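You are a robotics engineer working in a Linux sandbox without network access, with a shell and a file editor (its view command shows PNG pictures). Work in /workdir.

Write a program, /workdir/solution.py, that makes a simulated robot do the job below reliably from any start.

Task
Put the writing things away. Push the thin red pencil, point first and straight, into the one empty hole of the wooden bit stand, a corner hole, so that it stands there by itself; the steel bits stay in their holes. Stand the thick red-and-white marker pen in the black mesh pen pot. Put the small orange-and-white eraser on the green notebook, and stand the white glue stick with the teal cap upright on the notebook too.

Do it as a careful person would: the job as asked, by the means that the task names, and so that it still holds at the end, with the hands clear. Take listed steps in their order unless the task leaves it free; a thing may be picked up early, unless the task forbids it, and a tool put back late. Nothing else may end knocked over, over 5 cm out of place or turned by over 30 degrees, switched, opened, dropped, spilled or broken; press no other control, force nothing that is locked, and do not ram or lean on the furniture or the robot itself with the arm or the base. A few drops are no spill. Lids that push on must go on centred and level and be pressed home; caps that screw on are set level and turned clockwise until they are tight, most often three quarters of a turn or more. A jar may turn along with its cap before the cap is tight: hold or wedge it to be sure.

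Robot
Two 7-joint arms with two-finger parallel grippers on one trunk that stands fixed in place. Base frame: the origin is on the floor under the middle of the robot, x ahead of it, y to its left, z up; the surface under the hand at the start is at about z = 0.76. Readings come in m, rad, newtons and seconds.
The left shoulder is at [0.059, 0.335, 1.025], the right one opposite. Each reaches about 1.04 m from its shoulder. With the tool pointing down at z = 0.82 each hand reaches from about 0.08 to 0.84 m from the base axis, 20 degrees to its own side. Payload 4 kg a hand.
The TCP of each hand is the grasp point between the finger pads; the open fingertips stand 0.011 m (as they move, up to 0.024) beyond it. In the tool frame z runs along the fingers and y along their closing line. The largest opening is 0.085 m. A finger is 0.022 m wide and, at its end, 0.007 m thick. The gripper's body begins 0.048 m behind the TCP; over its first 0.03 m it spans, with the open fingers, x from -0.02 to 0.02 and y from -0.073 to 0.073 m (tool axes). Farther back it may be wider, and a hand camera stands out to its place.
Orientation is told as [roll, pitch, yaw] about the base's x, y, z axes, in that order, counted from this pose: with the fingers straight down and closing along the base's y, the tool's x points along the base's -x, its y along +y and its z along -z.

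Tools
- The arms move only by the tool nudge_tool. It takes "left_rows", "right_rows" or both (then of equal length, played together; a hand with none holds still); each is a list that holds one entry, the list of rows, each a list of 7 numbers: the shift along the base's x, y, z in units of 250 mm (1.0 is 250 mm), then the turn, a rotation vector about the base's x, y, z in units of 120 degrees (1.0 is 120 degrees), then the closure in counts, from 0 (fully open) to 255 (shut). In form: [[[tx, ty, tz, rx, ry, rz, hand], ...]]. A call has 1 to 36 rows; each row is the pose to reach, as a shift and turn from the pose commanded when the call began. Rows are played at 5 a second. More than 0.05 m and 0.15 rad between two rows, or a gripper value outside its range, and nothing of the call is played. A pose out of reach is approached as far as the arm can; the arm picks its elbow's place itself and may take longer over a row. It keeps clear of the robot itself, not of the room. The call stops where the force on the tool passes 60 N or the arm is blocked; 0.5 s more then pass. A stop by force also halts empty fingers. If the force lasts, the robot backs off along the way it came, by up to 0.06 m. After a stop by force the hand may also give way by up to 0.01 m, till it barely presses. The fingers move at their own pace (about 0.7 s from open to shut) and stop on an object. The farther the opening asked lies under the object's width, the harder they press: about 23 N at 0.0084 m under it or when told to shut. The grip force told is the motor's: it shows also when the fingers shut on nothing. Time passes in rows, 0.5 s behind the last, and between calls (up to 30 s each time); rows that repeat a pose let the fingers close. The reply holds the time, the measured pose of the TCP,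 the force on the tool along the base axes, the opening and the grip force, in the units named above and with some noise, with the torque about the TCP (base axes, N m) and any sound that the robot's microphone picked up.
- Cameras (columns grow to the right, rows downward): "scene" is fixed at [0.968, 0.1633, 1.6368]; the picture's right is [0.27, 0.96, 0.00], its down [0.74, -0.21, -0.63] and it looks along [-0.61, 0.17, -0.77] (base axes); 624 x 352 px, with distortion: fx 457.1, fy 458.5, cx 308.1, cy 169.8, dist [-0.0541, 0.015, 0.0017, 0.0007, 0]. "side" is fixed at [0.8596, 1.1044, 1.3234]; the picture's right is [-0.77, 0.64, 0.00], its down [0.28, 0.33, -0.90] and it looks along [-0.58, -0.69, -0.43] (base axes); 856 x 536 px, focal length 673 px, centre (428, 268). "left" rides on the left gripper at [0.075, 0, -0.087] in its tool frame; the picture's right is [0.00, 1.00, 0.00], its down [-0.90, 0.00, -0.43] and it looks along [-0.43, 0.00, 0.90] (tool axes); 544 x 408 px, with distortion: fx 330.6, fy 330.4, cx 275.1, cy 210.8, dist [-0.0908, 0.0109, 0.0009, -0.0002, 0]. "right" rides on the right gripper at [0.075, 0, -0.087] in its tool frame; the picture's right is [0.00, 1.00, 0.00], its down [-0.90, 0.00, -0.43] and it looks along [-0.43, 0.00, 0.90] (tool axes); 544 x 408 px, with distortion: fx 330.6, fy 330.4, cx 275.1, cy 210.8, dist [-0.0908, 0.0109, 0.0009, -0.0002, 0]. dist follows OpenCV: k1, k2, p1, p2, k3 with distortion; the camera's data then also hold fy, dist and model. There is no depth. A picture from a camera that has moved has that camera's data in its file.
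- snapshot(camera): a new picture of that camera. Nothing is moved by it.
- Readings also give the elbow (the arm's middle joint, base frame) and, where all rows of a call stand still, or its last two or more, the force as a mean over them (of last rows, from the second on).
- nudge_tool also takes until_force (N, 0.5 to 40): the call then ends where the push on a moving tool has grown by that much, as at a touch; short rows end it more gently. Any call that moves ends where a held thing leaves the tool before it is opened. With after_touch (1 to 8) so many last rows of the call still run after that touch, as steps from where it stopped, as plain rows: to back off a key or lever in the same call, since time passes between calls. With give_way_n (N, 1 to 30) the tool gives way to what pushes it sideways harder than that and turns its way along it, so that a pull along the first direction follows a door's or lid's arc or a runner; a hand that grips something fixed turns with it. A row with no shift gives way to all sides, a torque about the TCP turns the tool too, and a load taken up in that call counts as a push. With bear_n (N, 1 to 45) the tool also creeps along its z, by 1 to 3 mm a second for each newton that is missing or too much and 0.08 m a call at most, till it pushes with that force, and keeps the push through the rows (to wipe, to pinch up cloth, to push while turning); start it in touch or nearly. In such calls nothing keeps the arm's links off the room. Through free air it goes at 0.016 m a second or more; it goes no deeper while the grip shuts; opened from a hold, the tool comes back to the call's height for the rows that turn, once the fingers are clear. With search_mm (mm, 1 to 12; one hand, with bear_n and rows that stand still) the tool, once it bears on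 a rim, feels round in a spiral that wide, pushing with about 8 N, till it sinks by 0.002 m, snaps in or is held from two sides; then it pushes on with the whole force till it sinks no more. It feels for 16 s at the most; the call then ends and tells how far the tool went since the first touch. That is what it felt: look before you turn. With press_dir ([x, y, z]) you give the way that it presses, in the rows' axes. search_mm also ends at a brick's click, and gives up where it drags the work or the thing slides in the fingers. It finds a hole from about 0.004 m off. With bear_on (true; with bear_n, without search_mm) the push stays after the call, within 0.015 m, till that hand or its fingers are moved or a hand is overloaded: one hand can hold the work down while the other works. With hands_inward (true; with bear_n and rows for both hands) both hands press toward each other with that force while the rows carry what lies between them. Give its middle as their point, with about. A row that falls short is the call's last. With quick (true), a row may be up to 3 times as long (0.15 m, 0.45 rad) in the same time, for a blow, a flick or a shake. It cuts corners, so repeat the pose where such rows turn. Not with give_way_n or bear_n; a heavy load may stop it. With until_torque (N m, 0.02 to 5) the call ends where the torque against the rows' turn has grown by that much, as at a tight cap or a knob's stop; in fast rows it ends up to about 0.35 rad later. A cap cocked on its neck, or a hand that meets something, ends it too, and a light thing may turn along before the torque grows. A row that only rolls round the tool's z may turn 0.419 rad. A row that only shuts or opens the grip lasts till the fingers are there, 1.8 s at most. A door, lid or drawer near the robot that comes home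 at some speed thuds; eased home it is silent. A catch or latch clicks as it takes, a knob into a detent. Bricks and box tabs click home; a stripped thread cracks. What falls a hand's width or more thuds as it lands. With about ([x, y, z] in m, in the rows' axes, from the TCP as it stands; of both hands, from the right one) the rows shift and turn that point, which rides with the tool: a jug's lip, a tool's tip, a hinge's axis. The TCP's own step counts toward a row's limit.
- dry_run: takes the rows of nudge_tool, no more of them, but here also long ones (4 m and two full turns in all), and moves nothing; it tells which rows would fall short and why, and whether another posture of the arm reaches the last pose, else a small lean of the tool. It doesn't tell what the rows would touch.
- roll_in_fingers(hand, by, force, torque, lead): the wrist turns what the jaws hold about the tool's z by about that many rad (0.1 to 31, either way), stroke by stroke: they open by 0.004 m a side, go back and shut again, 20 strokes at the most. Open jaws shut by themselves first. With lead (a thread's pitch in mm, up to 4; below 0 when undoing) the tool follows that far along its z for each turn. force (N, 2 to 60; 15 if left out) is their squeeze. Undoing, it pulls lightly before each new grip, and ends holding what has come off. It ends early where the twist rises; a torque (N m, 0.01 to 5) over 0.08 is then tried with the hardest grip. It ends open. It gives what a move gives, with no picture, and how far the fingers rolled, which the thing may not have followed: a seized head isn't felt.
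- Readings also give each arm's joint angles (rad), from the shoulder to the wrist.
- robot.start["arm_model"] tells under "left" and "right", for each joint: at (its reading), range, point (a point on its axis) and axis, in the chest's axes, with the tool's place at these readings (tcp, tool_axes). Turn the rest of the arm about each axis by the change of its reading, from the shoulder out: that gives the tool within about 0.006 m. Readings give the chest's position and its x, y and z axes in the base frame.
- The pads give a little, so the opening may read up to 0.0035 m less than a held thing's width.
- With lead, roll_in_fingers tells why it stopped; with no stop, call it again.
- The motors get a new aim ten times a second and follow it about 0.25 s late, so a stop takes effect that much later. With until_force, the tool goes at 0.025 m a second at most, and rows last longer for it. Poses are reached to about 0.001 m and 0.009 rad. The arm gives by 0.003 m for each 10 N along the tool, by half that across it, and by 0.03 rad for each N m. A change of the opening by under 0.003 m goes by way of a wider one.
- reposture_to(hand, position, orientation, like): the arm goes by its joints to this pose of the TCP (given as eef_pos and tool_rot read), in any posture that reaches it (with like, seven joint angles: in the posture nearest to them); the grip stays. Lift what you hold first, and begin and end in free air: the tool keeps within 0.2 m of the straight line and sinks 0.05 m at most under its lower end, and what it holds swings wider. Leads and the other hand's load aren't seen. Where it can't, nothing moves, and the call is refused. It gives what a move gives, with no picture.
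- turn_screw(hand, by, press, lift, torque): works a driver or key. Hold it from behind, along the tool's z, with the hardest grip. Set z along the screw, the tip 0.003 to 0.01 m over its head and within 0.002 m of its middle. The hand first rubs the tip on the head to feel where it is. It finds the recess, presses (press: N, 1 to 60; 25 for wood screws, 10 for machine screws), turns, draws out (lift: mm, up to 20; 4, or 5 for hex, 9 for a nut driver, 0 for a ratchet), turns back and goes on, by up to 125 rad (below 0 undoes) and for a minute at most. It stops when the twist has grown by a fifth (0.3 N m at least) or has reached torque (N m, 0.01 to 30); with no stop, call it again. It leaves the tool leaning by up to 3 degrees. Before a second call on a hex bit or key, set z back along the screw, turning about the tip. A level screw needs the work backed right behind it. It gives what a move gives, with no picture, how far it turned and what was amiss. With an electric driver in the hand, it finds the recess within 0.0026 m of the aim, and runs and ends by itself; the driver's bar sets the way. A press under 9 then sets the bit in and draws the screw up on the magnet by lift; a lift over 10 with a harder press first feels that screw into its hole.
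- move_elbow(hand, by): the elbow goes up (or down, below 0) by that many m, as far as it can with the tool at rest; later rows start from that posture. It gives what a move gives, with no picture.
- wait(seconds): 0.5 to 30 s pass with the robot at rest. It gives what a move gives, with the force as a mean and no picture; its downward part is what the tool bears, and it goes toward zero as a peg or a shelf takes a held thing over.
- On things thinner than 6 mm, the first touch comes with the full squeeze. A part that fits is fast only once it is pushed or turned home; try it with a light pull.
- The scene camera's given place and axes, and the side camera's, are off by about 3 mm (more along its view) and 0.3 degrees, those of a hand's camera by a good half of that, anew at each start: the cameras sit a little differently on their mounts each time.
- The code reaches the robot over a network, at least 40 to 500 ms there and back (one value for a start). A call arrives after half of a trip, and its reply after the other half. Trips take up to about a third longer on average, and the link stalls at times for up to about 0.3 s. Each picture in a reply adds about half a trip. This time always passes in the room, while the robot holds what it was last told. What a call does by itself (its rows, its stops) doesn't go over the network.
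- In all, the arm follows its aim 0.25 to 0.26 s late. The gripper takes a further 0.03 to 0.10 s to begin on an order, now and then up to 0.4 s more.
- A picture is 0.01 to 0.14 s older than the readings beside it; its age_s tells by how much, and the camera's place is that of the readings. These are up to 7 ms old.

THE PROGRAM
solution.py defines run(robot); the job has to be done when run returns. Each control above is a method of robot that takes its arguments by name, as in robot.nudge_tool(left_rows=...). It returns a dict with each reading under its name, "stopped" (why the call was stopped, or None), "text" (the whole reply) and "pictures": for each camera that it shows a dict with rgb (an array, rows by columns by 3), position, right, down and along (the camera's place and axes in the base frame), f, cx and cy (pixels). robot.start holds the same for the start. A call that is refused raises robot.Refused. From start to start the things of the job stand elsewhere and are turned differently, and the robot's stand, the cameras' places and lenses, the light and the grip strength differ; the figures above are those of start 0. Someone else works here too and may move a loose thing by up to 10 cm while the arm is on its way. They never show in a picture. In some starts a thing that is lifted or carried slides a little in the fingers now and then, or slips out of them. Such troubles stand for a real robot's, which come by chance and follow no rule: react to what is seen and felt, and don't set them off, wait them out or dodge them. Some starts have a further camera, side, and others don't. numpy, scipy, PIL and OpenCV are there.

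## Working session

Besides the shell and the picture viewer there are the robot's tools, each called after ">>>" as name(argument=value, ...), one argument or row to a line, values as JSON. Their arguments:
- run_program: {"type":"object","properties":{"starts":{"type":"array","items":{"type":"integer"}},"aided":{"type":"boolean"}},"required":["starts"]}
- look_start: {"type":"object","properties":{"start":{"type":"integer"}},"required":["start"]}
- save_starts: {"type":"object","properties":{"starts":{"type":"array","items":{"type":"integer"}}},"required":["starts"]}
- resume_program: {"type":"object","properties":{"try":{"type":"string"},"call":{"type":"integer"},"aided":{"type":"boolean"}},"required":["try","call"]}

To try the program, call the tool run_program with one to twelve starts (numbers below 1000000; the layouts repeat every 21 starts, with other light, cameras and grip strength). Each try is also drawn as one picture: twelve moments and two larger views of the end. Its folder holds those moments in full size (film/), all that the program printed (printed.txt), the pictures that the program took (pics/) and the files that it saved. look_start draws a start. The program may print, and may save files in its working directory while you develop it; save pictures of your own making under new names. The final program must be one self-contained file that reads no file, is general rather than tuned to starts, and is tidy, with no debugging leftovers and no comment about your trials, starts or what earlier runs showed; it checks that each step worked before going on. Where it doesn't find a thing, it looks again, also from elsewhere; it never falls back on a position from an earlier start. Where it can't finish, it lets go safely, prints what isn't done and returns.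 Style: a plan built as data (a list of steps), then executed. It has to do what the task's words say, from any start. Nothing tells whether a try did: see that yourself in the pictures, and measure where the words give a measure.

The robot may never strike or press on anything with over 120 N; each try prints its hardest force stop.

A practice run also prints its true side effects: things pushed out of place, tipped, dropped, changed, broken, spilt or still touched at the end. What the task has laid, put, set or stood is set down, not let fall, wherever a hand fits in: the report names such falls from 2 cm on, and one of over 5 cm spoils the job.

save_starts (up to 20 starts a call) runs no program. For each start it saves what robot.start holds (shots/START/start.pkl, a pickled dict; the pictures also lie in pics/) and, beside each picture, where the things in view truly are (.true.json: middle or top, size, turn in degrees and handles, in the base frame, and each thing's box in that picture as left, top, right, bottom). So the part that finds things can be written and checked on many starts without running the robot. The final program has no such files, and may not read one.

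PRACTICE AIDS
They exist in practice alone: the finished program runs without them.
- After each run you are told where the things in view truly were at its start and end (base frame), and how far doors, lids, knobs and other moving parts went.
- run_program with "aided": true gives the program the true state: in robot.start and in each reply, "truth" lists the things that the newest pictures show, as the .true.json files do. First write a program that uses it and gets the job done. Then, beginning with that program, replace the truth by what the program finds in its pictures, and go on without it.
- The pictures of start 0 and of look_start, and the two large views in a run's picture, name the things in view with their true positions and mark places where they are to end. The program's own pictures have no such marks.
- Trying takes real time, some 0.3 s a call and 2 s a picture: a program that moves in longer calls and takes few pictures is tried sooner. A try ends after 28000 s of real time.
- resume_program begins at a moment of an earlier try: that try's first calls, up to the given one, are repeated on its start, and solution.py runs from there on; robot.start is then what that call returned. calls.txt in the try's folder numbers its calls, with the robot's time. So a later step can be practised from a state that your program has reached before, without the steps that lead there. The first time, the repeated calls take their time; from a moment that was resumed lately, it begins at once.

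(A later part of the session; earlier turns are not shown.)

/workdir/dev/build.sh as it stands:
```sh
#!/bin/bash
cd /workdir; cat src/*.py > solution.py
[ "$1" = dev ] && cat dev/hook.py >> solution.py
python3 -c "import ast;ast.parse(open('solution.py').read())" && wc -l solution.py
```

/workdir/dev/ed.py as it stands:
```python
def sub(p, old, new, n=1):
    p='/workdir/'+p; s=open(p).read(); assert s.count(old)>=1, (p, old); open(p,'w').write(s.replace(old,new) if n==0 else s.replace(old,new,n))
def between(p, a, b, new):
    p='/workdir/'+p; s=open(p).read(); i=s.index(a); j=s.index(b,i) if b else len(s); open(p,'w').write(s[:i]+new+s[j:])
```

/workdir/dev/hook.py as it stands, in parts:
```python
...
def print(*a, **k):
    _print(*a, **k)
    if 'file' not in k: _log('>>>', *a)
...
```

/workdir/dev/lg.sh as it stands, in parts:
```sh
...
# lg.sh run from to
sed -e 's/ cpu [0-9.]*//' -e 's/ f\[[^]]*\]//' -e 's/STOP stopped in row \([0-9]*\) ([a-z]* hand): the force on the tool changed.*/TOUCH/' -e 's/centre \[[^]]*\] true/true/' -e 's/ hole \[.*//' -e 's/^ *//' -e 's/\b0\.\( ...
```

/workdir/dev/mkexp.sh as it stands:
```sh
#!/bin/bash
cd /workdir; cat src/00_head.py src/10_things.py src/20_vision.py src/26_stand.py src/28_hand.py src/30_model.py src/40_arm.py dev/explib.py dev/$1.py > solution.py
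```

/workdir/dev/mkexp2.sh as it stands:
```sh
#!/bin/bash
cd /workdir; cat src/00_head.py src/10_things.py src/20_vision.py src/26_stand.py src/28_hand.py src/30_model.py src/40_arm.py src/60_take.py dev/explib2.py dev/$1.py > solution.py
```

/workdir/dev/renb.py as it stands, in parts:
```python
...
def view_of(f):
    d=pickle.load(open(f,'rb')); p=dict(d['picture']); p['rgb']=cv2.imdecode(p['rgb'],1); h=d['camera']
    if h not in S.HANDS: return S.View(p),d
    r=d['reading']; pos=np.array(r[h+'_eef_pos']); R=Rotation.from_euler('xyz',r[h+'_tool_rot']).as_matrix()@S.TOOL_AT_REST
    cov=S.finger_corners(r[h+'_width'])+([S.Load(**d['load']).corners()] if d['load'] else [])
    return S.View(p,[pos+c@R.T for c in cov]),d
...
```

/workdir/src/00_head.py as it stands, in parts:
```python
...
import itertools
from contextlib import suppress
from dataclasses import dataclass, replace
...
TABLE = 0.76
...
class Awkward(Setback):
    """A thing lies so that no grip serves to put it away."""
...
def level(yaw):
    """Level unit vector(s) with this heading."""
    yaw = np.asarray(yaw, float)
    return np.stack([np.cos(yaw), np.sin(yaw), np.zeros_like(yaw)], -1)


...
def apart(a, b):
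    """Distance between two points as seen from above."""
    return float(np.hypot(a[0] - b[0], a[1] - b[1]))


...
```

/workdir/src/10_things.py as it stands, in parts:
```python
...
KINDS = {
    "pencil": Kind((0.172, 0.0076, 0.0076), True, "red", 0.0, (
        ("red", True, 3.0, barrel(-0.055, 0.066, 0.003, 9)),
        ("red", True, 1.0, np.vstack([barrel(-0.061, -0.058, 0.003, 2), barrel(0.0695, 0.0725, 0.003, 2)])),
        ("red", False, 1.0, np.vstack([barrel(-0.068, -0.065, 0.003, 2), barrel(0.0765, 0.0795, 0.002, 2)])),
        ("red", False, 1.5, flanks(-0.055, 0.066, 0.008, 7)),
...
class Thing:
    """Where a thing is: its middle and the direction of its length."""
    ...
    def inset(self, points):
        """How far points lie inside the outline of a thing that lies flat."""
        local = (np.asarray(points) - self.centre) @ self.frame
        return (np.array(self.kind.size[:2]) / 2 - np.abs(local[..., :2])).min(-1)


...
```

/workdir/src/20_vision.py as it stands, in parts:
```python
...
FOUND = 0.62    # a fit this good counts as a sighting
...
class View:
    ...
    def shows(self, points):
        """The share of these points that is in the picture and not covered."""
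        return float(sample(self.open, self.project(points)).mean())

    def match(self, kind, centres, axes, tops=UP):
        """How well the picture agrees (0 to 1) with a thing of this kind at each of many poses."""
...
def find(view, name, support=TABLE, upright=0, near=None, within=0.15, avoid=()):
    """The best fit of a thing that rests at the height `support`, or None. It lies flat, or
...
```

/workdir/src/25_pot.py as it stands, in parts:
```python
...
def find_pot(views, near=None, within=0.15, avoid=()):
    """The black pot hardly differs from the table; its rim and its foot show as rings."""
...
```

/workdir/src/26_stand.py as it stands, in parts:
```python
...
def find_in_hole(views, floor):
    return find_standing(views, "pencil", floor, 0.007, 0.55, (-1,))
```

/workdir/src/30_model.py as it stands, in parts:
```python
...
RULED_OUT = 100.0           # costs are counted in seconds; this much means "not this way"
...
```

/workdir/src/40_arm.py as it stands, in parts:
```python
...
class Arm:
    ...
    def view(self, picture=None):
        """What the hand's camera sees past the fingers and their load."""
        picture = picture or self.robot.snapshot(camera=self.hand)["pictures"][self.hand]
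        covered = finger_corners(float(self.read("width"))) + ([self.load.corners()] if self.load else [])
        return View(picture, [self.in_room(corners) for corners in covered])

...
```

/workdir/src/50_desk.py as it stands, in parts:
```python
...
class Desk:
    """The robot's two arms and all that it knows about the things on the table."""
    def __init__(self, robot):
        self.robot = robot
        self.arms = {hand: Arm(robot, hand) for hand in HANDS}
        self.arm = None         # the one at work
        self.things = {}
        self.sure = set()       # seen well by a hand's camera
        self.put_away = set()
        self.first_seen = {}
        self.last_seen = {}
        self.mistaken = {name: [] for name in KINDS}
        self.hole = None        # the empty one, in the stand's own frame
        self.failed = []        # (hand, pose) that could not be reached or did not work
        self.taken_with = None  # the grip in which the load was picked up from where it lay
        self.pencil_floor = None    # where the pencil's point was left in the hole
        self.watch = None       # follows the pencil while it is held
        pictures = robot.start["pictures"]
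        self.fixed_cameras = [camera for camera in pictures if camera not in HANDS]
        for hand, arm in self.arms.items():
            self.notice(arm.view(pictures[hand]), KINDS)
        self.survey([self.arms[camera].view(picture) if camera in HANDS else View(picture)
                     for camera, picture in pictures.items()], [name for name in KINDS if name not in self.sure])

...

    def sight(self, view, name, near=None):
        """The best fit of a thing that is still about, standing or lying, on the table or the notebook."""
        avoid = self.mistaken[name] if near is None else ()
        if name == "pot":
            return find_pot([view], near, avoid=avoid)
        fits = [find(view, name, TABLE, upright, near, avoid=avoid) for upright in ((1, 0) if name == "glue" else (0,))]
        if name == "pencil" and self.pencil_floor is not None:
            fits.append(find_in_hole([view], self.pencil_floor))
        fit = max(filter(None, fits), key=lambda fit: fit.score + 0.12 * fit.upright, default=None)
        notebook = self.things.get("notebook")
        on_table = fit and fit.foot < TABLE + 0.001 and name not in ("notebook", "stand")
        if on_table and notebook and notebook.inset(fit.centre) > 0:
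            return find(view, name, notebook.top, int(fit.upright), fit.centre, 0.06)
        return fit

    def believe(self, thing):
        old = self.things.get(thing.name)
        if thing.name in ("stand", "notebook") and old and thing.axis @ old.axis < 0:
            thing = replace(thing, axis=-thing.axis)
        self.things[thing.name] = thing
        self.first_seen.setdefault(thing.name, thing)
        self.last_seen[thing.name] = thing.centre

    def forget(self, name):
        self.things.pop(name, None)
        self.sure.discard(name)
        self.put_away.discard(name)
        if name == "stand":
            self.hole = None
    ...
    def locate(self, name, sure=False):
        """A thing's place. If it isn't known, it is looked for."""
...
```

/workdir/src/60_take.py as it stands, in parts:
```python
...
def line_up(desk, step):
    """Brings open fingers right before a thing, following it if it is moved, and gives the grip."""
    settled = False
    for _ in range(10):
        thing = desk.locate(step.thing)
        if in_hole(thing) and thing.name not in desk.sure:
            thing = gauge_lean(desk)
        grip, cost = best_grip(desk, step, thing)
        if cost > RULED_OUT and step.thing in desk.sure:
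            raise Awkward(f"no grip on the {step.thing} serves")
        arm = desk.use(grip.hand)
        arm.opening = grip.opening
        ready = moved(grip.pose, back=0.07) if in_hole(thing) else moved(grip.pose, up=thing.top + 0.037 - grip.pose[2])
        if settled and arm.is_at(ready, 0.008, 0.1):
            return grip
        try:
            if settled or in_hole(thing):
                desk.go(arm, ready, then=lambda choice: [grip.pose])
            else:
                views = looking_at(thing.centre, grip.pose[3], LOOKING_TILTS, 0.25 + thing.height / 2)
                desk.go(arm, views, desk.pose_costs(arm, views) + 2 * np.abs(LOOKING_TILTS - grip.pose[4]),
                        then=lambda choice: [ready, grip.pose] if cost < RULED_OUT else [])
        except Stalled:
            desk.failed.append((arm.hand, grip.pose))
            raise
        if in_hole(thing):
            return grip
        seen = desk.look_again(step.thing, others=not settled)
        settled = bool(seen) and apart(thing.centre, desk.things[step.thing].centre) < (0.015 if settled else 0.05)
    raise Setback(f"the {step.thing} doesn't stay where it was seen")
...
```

View /workdir/view/out.png

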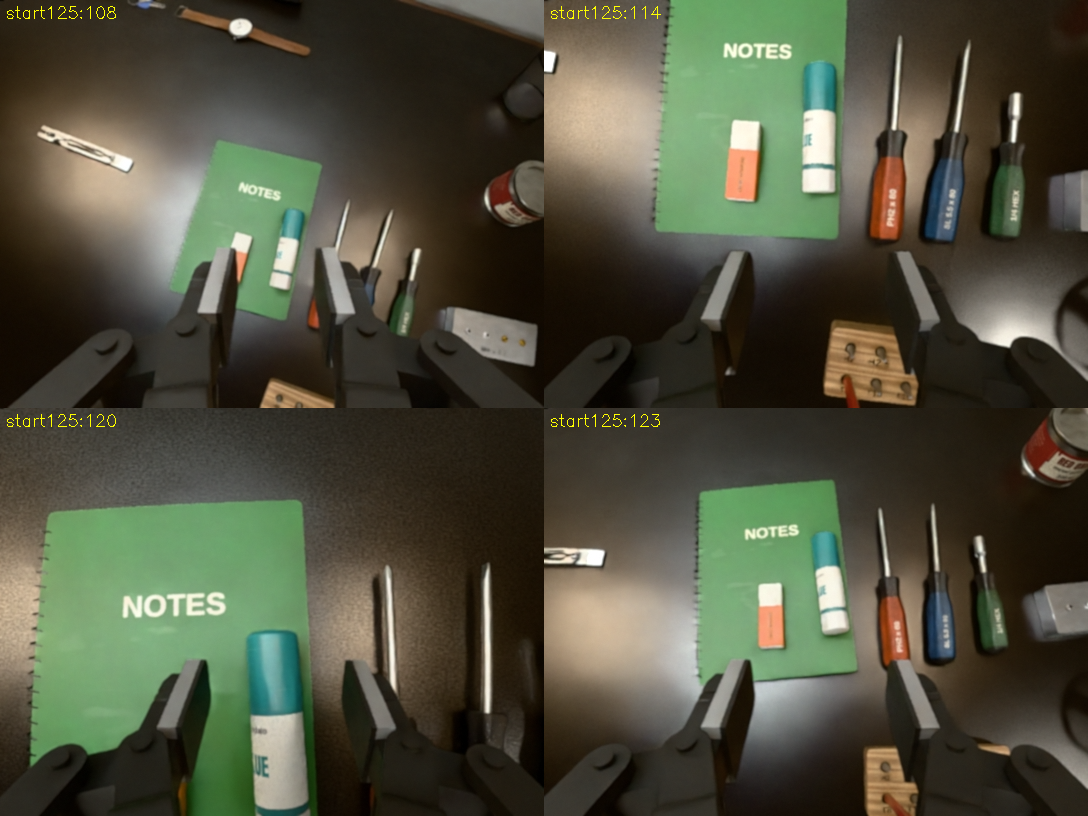

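```bash
cd /workdir && python3 - <<'E'
import sys; sys.path.insert(0,'dev')
from ed import *
between('src/50_desk.py','    def sight(self, view, name, near=None):','    def believe(self, thing):','''    def sight(self, view, name, near=None):
        """The best fit of a thing that is still about, standing or lying, on the table or the notebook."""
        avoid = self.mistaken[name] if near is None else ()
        if name == "pot":
            return find_pot([view], near, avoid=avoid)
        fits = [self.find_resting(view, name, 0, near, avoid)]
        if name == "pencil" and self.pencil_floor is not None:
            fits.append(find_in_hole([view], self.pencil_floor))
        if name == "glue":
            fits.append(self.find_resting(view, name, 1, near, avoid))
            self.glue_views.append(view)
        return max(filter(None, fits), key=self.likelihood, default=None)

    def find_resting(self, view, name, upright, near, avoid):
        fit, notebook = find(view, name, TABLE, upright, near, avoid=avoid), self.things.get("notebook")
        if fit and notebook and name not in ("notebook", "stand") and notebook.inset(fit.centre) > -0.02:
            raised = find(view, name, notebook.top, upright, fit.centre, 0.06)
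            if raised and notebook.inset(raised.centre) > 0:
                return raised
        return fit

    def likelihood(self, fit):
        """From one side a lying glue stick looks like a standing one; earlier pictures tell them apart."""
        earlier = list(self.glue_views)[:-1] if fit.name == "glue" else ()
        backing = [view.match(fit.kind, fit.centre[None], fit.axis[None])[0] - FOUND for view in earlier]
        return fit.score + 0.1 * fit.upright + np.maximum(backing, 0.0).sum()

''')
sub('src/50_desk.py','''        self.mistaken = {name: [] for name in KINDS}
''','''        self.mistaken = {name: [] for name in KINDS}
        self.glue_views = deque(maxlen=4)
''')
sub('src/00_head.py','from contextlib import suppress','from collections import deque\nfrom contextlib import suppress')
sub('src/60_take.py','''        if cost > RULED_OUT and step.thing in desk.sure:
            raise Awkward(f"no grip on the {step.thing} serves")
''','''        if cost > RULED_OUT:
            if step.thing in desk.sure:
                raise Awkward(f"no grip on the {step.thing} serves")
            desk.locate(step.thing, sure=True)
            continue
''')
sub('src/60_take.py','''                        then=lambda choice: [ready, grip.pose] if cost < RULED_OUT else [])''','''                        then=lambda choice: [ready, grip.pose])''')
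E
dev/build.sh; cat > dev/reglue.py <<'E'
# replay the pictures of runs: is the glue's state (standing/lying) judged rightly?
import sys,glob,numpy as np
sys.path.insert(0,'/workdir/dev'); from renb import *
from collections import deque
bad=tot=0
for run in sys.argv[2:]:
    D=S.Desk.__new__(S.Desk); D.mistaken={n:[] for n in S.KINDS}; D.glue_views=deque(maxlen=4); D.things={}; D.pencil_floor=None
    for f in sorted(glob.glob(f'{run}/v*.pkl')):
        v,d=view_of(f); T=d['truth']
        if 'glue' not in T or 'notebook' not in T or (d['load'] and d['load']['name']=='glue'): continue
        g=T['glue']; c=np.array(g['centre']); up=c[2]>0.8
        if c[2]>0.83: continue
        nb=T['notebook']; D.things={'notebook':S.Thing('notebook',np.array(nb['centre'],float),S.level(np.radians(nb['yaw']-90)))}
        if v.shows(c[None])<0.9: continue
        fit=D.sight(v,'glue',c)
        if not fit or fit.score<0.7: continue
        tot+=1; ok=fit.upright==up; bad+=not ok
        if not ok or sys.argv[1]=='v' and not up:
            fs=[D.find_resting(v,'glue',u,c,()) for u in (0,1)]
            print(f[5:],d['camera'],'up' if up else 'lying','ok' if ok else 'WRONG',[(round(x.score,2),round(D.likelihood(x),2)) for x in fs if x],np.round((fit.centre-c)*1e3))
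print(bad,'wrong of',tot)
E
python3 dev/reglue.py v runs/038_start125 | head -60; python3 dev/reglue.py q runs/038_start1[01]* runs/038_start12[0-4] runs/037_*
```

```text
1758 solution.py
038_start125/v108.pkl left lying WRONG [(0.95, np.float64(0.95)), (0.87, np.float64(0.97))] [12. -9. 35.]
038_start125/v111.pkl left lying ok [(0.94, np.float64(1.27)), (0.69, np.float64(0.79))] [-0.  1. -1.]
038_start125/v114.pkl left lying ok [(0.92, np.float64(1.46)), (0.78, np.float64(1.1))] [ 1.  0. -1.]
038_start125/v117.pkl left lying ok [(0.95, np.float64(1.88)), (0.74, np.float64(0.96))] [ 0.  2. -1.]
038_start125/v120.pkl left lying ok [(0.91, np.float64(1.81)), (0.87, np.float64(1.0))] [ 1.  3. -1.]
038_start125/v123.pkl left lying ok [(0.93, np.float64(1.76)), (0.84, np.float64(0.96))] [-2.  1. -1.]
038_start125/v126.pkl left lying ok [(0.95, np.float64(1.67)), (0.78, np.float64(0.95))] [ 2.  4. -1.]
038_start125/v129.pkl left lying ok [(0.91, np.float64(1.82)), (0.78, np.float64(1.0))] [ 0.  2. -1.]
038_start125/v132.pkl left lying ok [(0.93, np.float64(1.84)), (0.83, np.float64(1.14))] [ 0.  2. -1.]
038_start125/v135.pkl left lying ok [(0.94, np.float64(1.85)), (0.76, np.float64(1.01))] [-0.  2. -1.]
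038_start125/v138.pkl left lying ok [(0.91, np.float64(1.58)), (0.78, np.float64(1.02))] [-3.  4. -1.]
038_start125/v141.pkl left lying ok [(0.93, np.float64(1.82)), (0.83, np.float64(1.14))] [-1.  1. -1.]
038_start125/v145.pkl left lying ok [(0.94, np.float64(1.78)), (0.77, np.float64(0.87))] [ 1.  1. -1.]
038_start125/v148.pkl left lying ok [(0.92, np.float64(1.64)), (0.79, np.float64(0.95))] [ 2.  1. -1.]
038_start125/v151.pkl left lying ok [(0.93, np.float64(1.8)), (0.8, np.float64(0.91))] [ 2.  2. -1.]
038_start125/v154.pkl left lying ok [(0.94, np.float64(1.85)), (0.83, np.float64(0.97))] [ 0.  1. -1.]
038_start125/v159.pkl left lying ok [(0.95, np.float64(1.83)), (0.83, np.float64(1.08))] [-1.  2. -1.]
038_start125/v162.pkl left lying ok [(0.94, np.float64(1.74)), (0.68, np.float64(0.78))] [ 1.  1. -1.]
038_start125/v167.pkl right lying ok [(0.92, np.float64(1.7)), (0.8, np.float64(0.9))] [ 2.  2. -1.]
038_start125/v170.pkl right lying ok [(0.98, np.float64(1.87)), (0.84, np.float64(0.95))] [ 1.  2. -1.]
038_start125/v173.pkl right lying ok [(0.91, np.float64(1.87)), (0.86, np.float64(1.08))] [ 1.  1. -1.]
038_start125/v176.pkl right lying ok [(0.96, np.float64(1.86)), (0.78, np.float64(0.91))] [-0.  2. -1.]
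038_start125/v179.pkl right lying ok [(0.9, np.float64(1.81)), (0.87, np.float64(1.2))] [-1. -1. -1.]
038_start125/v182.pkl right lying ok [(0.96, np.float64(1.86)), (0.84, np.float64(1.03))] [ 1.  2. -1.]
038_start125/v185.pkl right lying ok [(0.99, np.float64(1.71)), (0.79, np.float64(0.92))] [-3.  3. -1.]
038_start125/v188.pkl right lying ok [(0.92, np.float64(1.64)), (0.81, np.float64(0.97))] [ 3.  1. -1.]
038_start125/v191.pkl right lying ok [(0.98, np.float64(1.92)), (0.84, np.float64(1.11))] [-1.  1. -1.]
038_start125/v194.pkl right lying ok [(0.91, np.float64(1.78)), (0.87, np.float64(1.09))] [ 3.  2. -1.]
038_start125/v198.pkl right lying ok [(0.93, np.float64(1.85)), (0.84, np.float64(0.97))] [ 2.  2. -1.]
038_start125/v201.pkl right lying ok [(0.93, np.float64(1.81)), (0.8, np.float64(0.97))] [-2.  2. -1.]
038_start125/v204.pkl right lying ok [(0.93, np.float64(1.66)), (0.81, np.float64(1.04))] [ 3.  1. -1.]
038_start125/v207.pkl right lying ok [(0.98, np.float64(1.88)), (0.84, np.float64(0.97))] [ 1.  2. -1.]
038_start125/v210.pkl right lying ok [(0.9, np.float64(1.83)), (0.86, np.float64(1.16))] [ 2.  2. -1.]
038_start125/v213.pkl right lying ok [(0.95, np.float64(1.87)), (0.82, np.float64(0.95))] [ 2.  2. -1.]
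038_start125/v216.pkl right lying ok [(0.98, np.float64(1.86)), (0.78, np.float64(1.06))] [-1.  2. -1.]
038_start125/v219.pkl right lying ok [(0.92, np.float64(1.74)), (0.8, np.float64(0.9))] [ 3.  2. -1.]
038_start125/v222.pkl right lying ok [(0.97, np.float64(1.87)), (0.82, np.float64(1.07))] [ 0.  0. -1.]
038_start125/v225.pkl right lying ok [(0.92, np.float64(1.76)), (0.87, np.float64(1.1))] [ 3.  2. -1.]
038_start125/v228.pkl right lying ok [(0.96, np.float64(1.88)), (0.83, np.float64(0.97))] [ 1.  2. -1.]
038_start125/v231.pkl right lying ok [(0.91, np.float64(1.87)), (0.85, np.float64(1.22))] [ 2.  2. -1.]
038_start125/v235.pkl right lying ok [(0.93, np.float64(1.81)), (0.83, np.float64(0.93))] [ 2.  3. -1.]
038_start125/v238.pkl right lying ok [(0.96, np.float64(1.77)), (0.83, np.float64(1.01))] [ 0.  0. -1.]
038_start125/v241.pkl right lying ok [(0.95, np.float64(1.84)), (0.84, np.float64(1.08))] [ 0.  1. -1.]
038_start125/v248.pkl scene lying ok [(0.95, np.float64(0.95)), (0.64, np.float64(0.74))] [-7. -2. -1.]
038_start125/v249.pkl side lying ok [(0.87, np.float64(0.87)), (0.51, np.float64(0.61))] [-18. -34. -14.]
038_start125/v251.pkl scene lying ok [(0.96, np.float64(1.35)), (0.65, np.float64(0.77))] [-7. -2. -1.]
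038_start125/v252.pkl side lying ok [(0.87, np.float64(1.12)), (0.5, np.float64(0.6))] [-19. -34. -14.]
038_start125/v267.pkl scene lying ok [(0.93, np.float64(1.4)), (0.65, np.float64(0.77))] [-7. -3. -1.]
038_start125/v268.pkl side lying ok [(0.89, np.float64(1.14)), (0.52, np.float64(0.62))] [-18. -34. -14.]
038_start125/v283.pkl scene lying ok [(0.94, np.float64(1.39)), (0.64, np.float64(0.77))] [-6. -1. -1.]
038_start125/v284.pkl side lying ok [(0.87, np.float64(1.14)), (0.51, np.float64(0.61))] [-18. -34. -14.]
1 wrong of 60
038_start116/v032.pkl left up WRONG [(0.71, np.float64(0.83)), (0.64, np.float64(0.74))] [ -14. -127.  -36.]
038_start118/v016.pkl left up WRONG [(0.72, np.float64(0.76)), (0.55, np.float64(0.65))] [ -4. -43. -36.]
037_start55/v013.pkl left up WRONG [(0.73, np.float64(0.73)), (0.6, np.float64(0.7))] [-50. -73. -36.]
3 wrong of 178
```

```bash
cd /workdir && grep -B3 -A6 " dry " runs/038_start122/log.txt | grep -v snap | cut -c1-260; echo ----; grep -B4 -A8 LOST runs/038_start116/log.txt | grep -v snap | sed -e 's/ cpu [0-9.]*//' -e 's/ f\[[^]]*\]//' | cut -c1-130; echo ---; grep -E "TRUTH|>>>|ANEW|best_grip" runs/038_start120/log.txt | cut -c1-130 | sed -n 8,40p; dev/build.sh dev
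```

```text
    see marker 0.64 [0.392 0.200] up err [5 12 -7]
    best_grip left [0.32 0.87 0.78 0.46 0.00] w0.022 cost 4.4 cpu 0.3
    best_route to [0.30 0.86 0.93 0.46 0.00] cost 5.1 cpu 0.2
#71 dry 'left hand would fall short: row 21, 22, 23, 24, 25, 26, 27, 28, 29, 30, 31, 32, 33, 34, 35, 36 (row 21: joint 1 at its end (1 is at the shoulder); short by 0.008 m and 0.017 rad; another posture of the arm reaches the last pose)'
#72 t100.7 nudge l n11 p[0.3618 0.1342 1.1548] y-105 t-0 w0.0482 f[0.0 0.8 -0.4] q[-2.3 1.4 -0.1 1.7 1.4]
#73 t108.2 repos l n0 p[0.3614 0.1340 1.1549] y-105 t0 w0.0482 f[0.4 -0.4 -0.1] q[-0.0 1.4 0.0 1.6 1.2]
    best_route to [0.30 0.86 0.93 0.46 0.00] cost 5.0 cpu 0.2
#75 t113.0 nudge l n20 p[0.3014 0.8617 0.9287] y26 t-1 w0.0482 f[-0.4 0.5 0.0] q[0.8 1.1 -0.6 1.4 1.1]
    see eraser 0.99 [0.319 0.876] err [1 -2 0] -1.7
----
    best_route to [0.42 0.45 0.80 -1.58 0.79] cost 1.2
#11 t20.8 nudge l n5 p[0.4186 0.4460 0.8042] y-90 t45 w0.0338 q[-1.2 1.7 0.5 1.2 1.7]
      TRUTH pencil [0.420 0.400 0.764] -> [0.376 0.460 0.764] yaw -90.0->-90.0 tilt 0 z [0.76, 0.768]
    LOST pencil 0.59 shows 0.57 err [-2 -42 -0] -175.7
    see pencil 0.75 [0.378 0.449] err [2 -11 -0] 0.4
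    best_grip left [0.38 0.49 0.79 -1.56 0.79] w0.0076 cost 8.2
    best_route to [0.38 0.50 0.92 -1.56 0.20] cost 1.2
#17 t24.9 nudge l n8 p[0.3790 0.5052 0.9177] y-90 t12 w0.0338 q[-1.4 1.8 0.6 1.2 1.4]
---
    best_grip left [0.65 0.05 0.79 0.78 0.45] w0.018 cost 14.8 cpu 0.0
    best_grip left [0.65 0.06 0.79 0.74 0.45] w0.018 cost 17.6 cpu 0.0
      TRUTH marker [0.686 0.092 0.769] -> [0.773 0.111 0.769] yaw -135.0->-132.0 tilt 0 z [0.76, 0.778]
    best_grip left [0.74 0.07 0.79 0.80 0.45] w0.018 cost 21.5 cpu 0.0
    best_grip left [0.73 0.07 0.79 0.81 0.45] w0.018 cost 18.0 cpu 0.0
    best_grip left [0.74 0.07 0.79 0.81 0.45] w0.018 cost 18.6 cpu 0.0
>>>   the marker slipped out of the fingers
    best_grip left [0.73 0.07 0.79 0.77 0.45] w0.018 cost 16.8 cpu 0.0
    best_grip left [0.73 0.07 0.79 0.78 0.45] w0.018 cost 17.1 cpu 0.0
    best_grip left [0.73 0.07 0.79 0.78 0.45] w0.018 cost 17.5 cpu 0.0
>>>   the marker slipped out of the fingers
      TRUTH marker [0.772 0.112 0.769] -> [0.688 0.028 0.768] yaw -134.0->-143.0 tilt 145 z [0.754, 0.782]
    best_grip left [0.64 -0.01 0.79 0.62 0.79] w0.018 cost 112.8 cpu 0.0
    best_grip left [0.64 -0.01 0.79 0.64 0.79] w0.018 cost 112.8 cpu 0.0
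    best_grip left [0.71 0.05 0.79 0.64 0.00] w0.018 cost 3.8 cpu 0.0
    best_grip left [0.71 0.05 0.79 0.61 0.00] w0.018 cost 3.9 cpu 0.0
    best_grip left [0.71 0.05 0.79 0.65 0.00] w0.018 cost 3.8 cpu 0.0
    best_grip left [0.65 0.05 0.79 0.78 0.45] w0.018 cost 14.8 cpu 0.0
    best_grip left [0.70 0.15 0.79 -1.84 0.79] w0.018 cost 4.7 cpu 0.0
    best_grip left [0.67 0.15 0.79 -1.31 0.79] w0.018 cost 5.0 cpu 0.0
    best_grip left [0.64 0.13 0.79 -0.79 0.79] w0.018 cost 5.1 cpu 0.0
    best_grip right [0.63 0.11 0.79 -0.27 0.79] w0.018 cost 3.3 cpu 0.0
    best_grip left [0.63 0.08 0.79 0.26 0.61] w0.018 cost 7.6 cpu 0.0
    best_grip left [0.65 0.05 0.79 0.78 0.45] w0.018 cost 14.8 cpu 0.0
    best_grip left [0.70 0.15 0.79 -1.84 0.79] w0.018 cost 4.7 cpu 0.0
    best_grip left [0.67 0.15 0.79 -1.31 0.79] w0.018 cost 5.0 cpu 0.0
    best_grip left [0.64 0.13 0.79 -0.79 0.79] w0.018 cost 5.1 cpu 0.0
    best_grip right [0.63 0.11 0.79 -0.27 0.79] w0.018 cost 3.3 cpu 0.0
    best_grip left [0.63 0.08 0.79 0.26 0.61] w0.018 cost 7.6 cpu 0.0
    lay_anew LAID ANEW cpu 0.6
    best_grip left [0.65 0.05 0.79 0.79 0.45] w0.018 cost 14.9 cpu 0.0
      TRUTH marker [0.688 0.028 0.768] -> [0.688 0.091 0.768] yaw -143.0->-135.0 tilt 145 z [0.754, 0.782]
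    best_grip left [0.65 0.05 0.79 0.79 0.45] w0.018 cost 15.0 cpu 0.0
1859 solution.py
```

```bash
cd /workdir && for k in 1 2; do n=$(grep -n ">>>" runs/038_start120/log.txt | sed -n ${k}p | cut -d: -f1); sed -n "$((n-6)),$((n+1))p" runs/038_start120/log.txt | grep -v snap | sed -e 's/ cpu [0-9.]*//' | cut -c1-170; echo; done; grep -h -B1 "slipped" runs/03[4-8]_*/log.txt | grep -v "^--" | cut -c1-110 | paste - - | awk '{print $2,$5,$9,$10,$11,$(NF-7),$(NF-5)}' | head -30; grep -c slipped runs/03[4-8]_*/log.txt | grep -v ":0"
```

```text
    see marker 0.98 [0.773 0.110] err [-0 -1 0] -1.7
    best_grip left [0.74 0.07 0.79 0.81 0.45] w0.018 cost 18.6
#58 t76.4 nudge l n7 uf p[0.7362 0.0721 0.7895] y47 t26 w0.0442 f[-0.1 0.0 0.1] q[0.6 0.8 -0.2 1.1 -1.3]
#59 t77.6 nudge l n1 p[0.7361 0.0722 0.7892] y47 t26 w0.02 f[0.3 -0.4 -0.1] q[0.6 0.8 -0.2 1.1 -1.3]
#60 t79.0 nudge l n4 p[0.7370 0.0731 0.8294] y47 t26 w0.0 f[0.5 -0.7 0.6] q[0.6 0.7 -0.2 1.2 -1.3]
>>>   the marker slipped out of the fingers
#61 t80.2 nudge l n1 p[0.7372 0.0727 0.8291] y47 t26 w0.0301 f[-0.2 -0.1 0.1] q[0.6 0.7 -0.2 1.2 -1.3]

    best_grip left [0.73 0.07 0.79 0.78 0.45] w0.018 cost 17.5
#70 t88.3 nudge l n7 uf p[0.7367 0.0727 0.7889] y44 t26 w0.044 f[-0.2 0.2 -0.2] q[0.6 0.8 -0.2 1.1 -1.2]
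#71 t89.5 nudge l n1 p[0.7368 0.0727 0.7894] y44 t26 w0.0199 f[-0.2 0.4 -0.9] q[0.6 0.8 -0.2 1.1 -1.2]
#72 t90.8 nudge l n4 p[0.7357 0.0743 0.8305] y44 t26 w0.0199 f[-0.1 0.1 0.1] q[0.6 0.8 -0.2 1.1 -1.2]
    best_route to [0.55 -0.06 0.97 1.83 -1.12] cost 4.2
#74 t93.3 nudge l n19 p[0.6594 0.0963 0.9607] y56 t-3 w0.0001 f[-0.5 -0.1 0.0] q[0.5 0.7 -0.4 1.6 -1.2] STOP stopped in row 8 (left hand): the held thing left the tool; t
>>>   the marker slipped out of the fingers
#75 t94.3 nudge l n1 p[0.6594 0.0961 0.9607] y56 t-3 w0.0299 f[-0.2 -0.2 0.7] q[0.5 0.7 -0.4 1.6 -1.2]

t53.6 n1 y-135 t-44 w0.0027 >>> pencil
t356.4 n18 y38 t-23 w0.0 and pencil
t79.2 n18 y62 t18 w0.0 >>> marker
t150.8 n17 y-28 t45 w0.0 >>> glue
t166.6 n4 y-138 t45 w0.0002 >>> glue
t30.2 n15 y-132 t6 w0.0 >>> pencil
t149.6 n4 y44 t45 w0.0 >>> marker
t165.0 n15 y42 t45 w0.0 >>> marker
t181.8 n15 y43 t3 w0.0 >>> marker
t232.1 n4 y-28 t49 w0.0 >>> eraser
t257.6 n8 y-36 t49 w0.0001 >>> eraser
t88.8 n36 0.9716] y60 t-55 >>> marker
t179.3 n17 y36 t25 w0.0001 >>> glue
t241.7 n7 y127 t-45 w0.0 >>> glue
t267.7 n7 y8 t41 w0.0 >>> glue
t299.6 n7 y-39 t40 w0.0 >>> glue
t67.3 n4 y-90 t45 w0.0 >>> marker
t79.3 n14 y-13 t5 w0.0 >>> marker
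t131.1 n11 y39 t17 w0.0002 >>> eraser
t75.2 n4 y44 t35 w0.0 >>> marker
t47.1 n16 y-127 t-5 w0.0 >>> pencil
t79.0 n4 y47 t26 w0.0 >>> marker
t93.3 n19 y56 t-3 w0.0001 >>> marker
t77.5 n16 y54 t11 w0.0 >>> marker
t144.6 n10 y-26 t40 w0.0 >>> glue
runs/035_start35/log.txt:2
runs/035_start4/log.txt:3
runs/035_start7/log.txt:6
runs/036_start35/log.txt:1
runs/036_start7/log.txt:4
runs/037_start53/log.txt:1
runs/037_start54/log.txt:2
runs/037_start55/log.txt:1
runs/038_start119/log.txt:1
runs/038_start120/log.txt:2
runs/038_start125/log.txt:2
```

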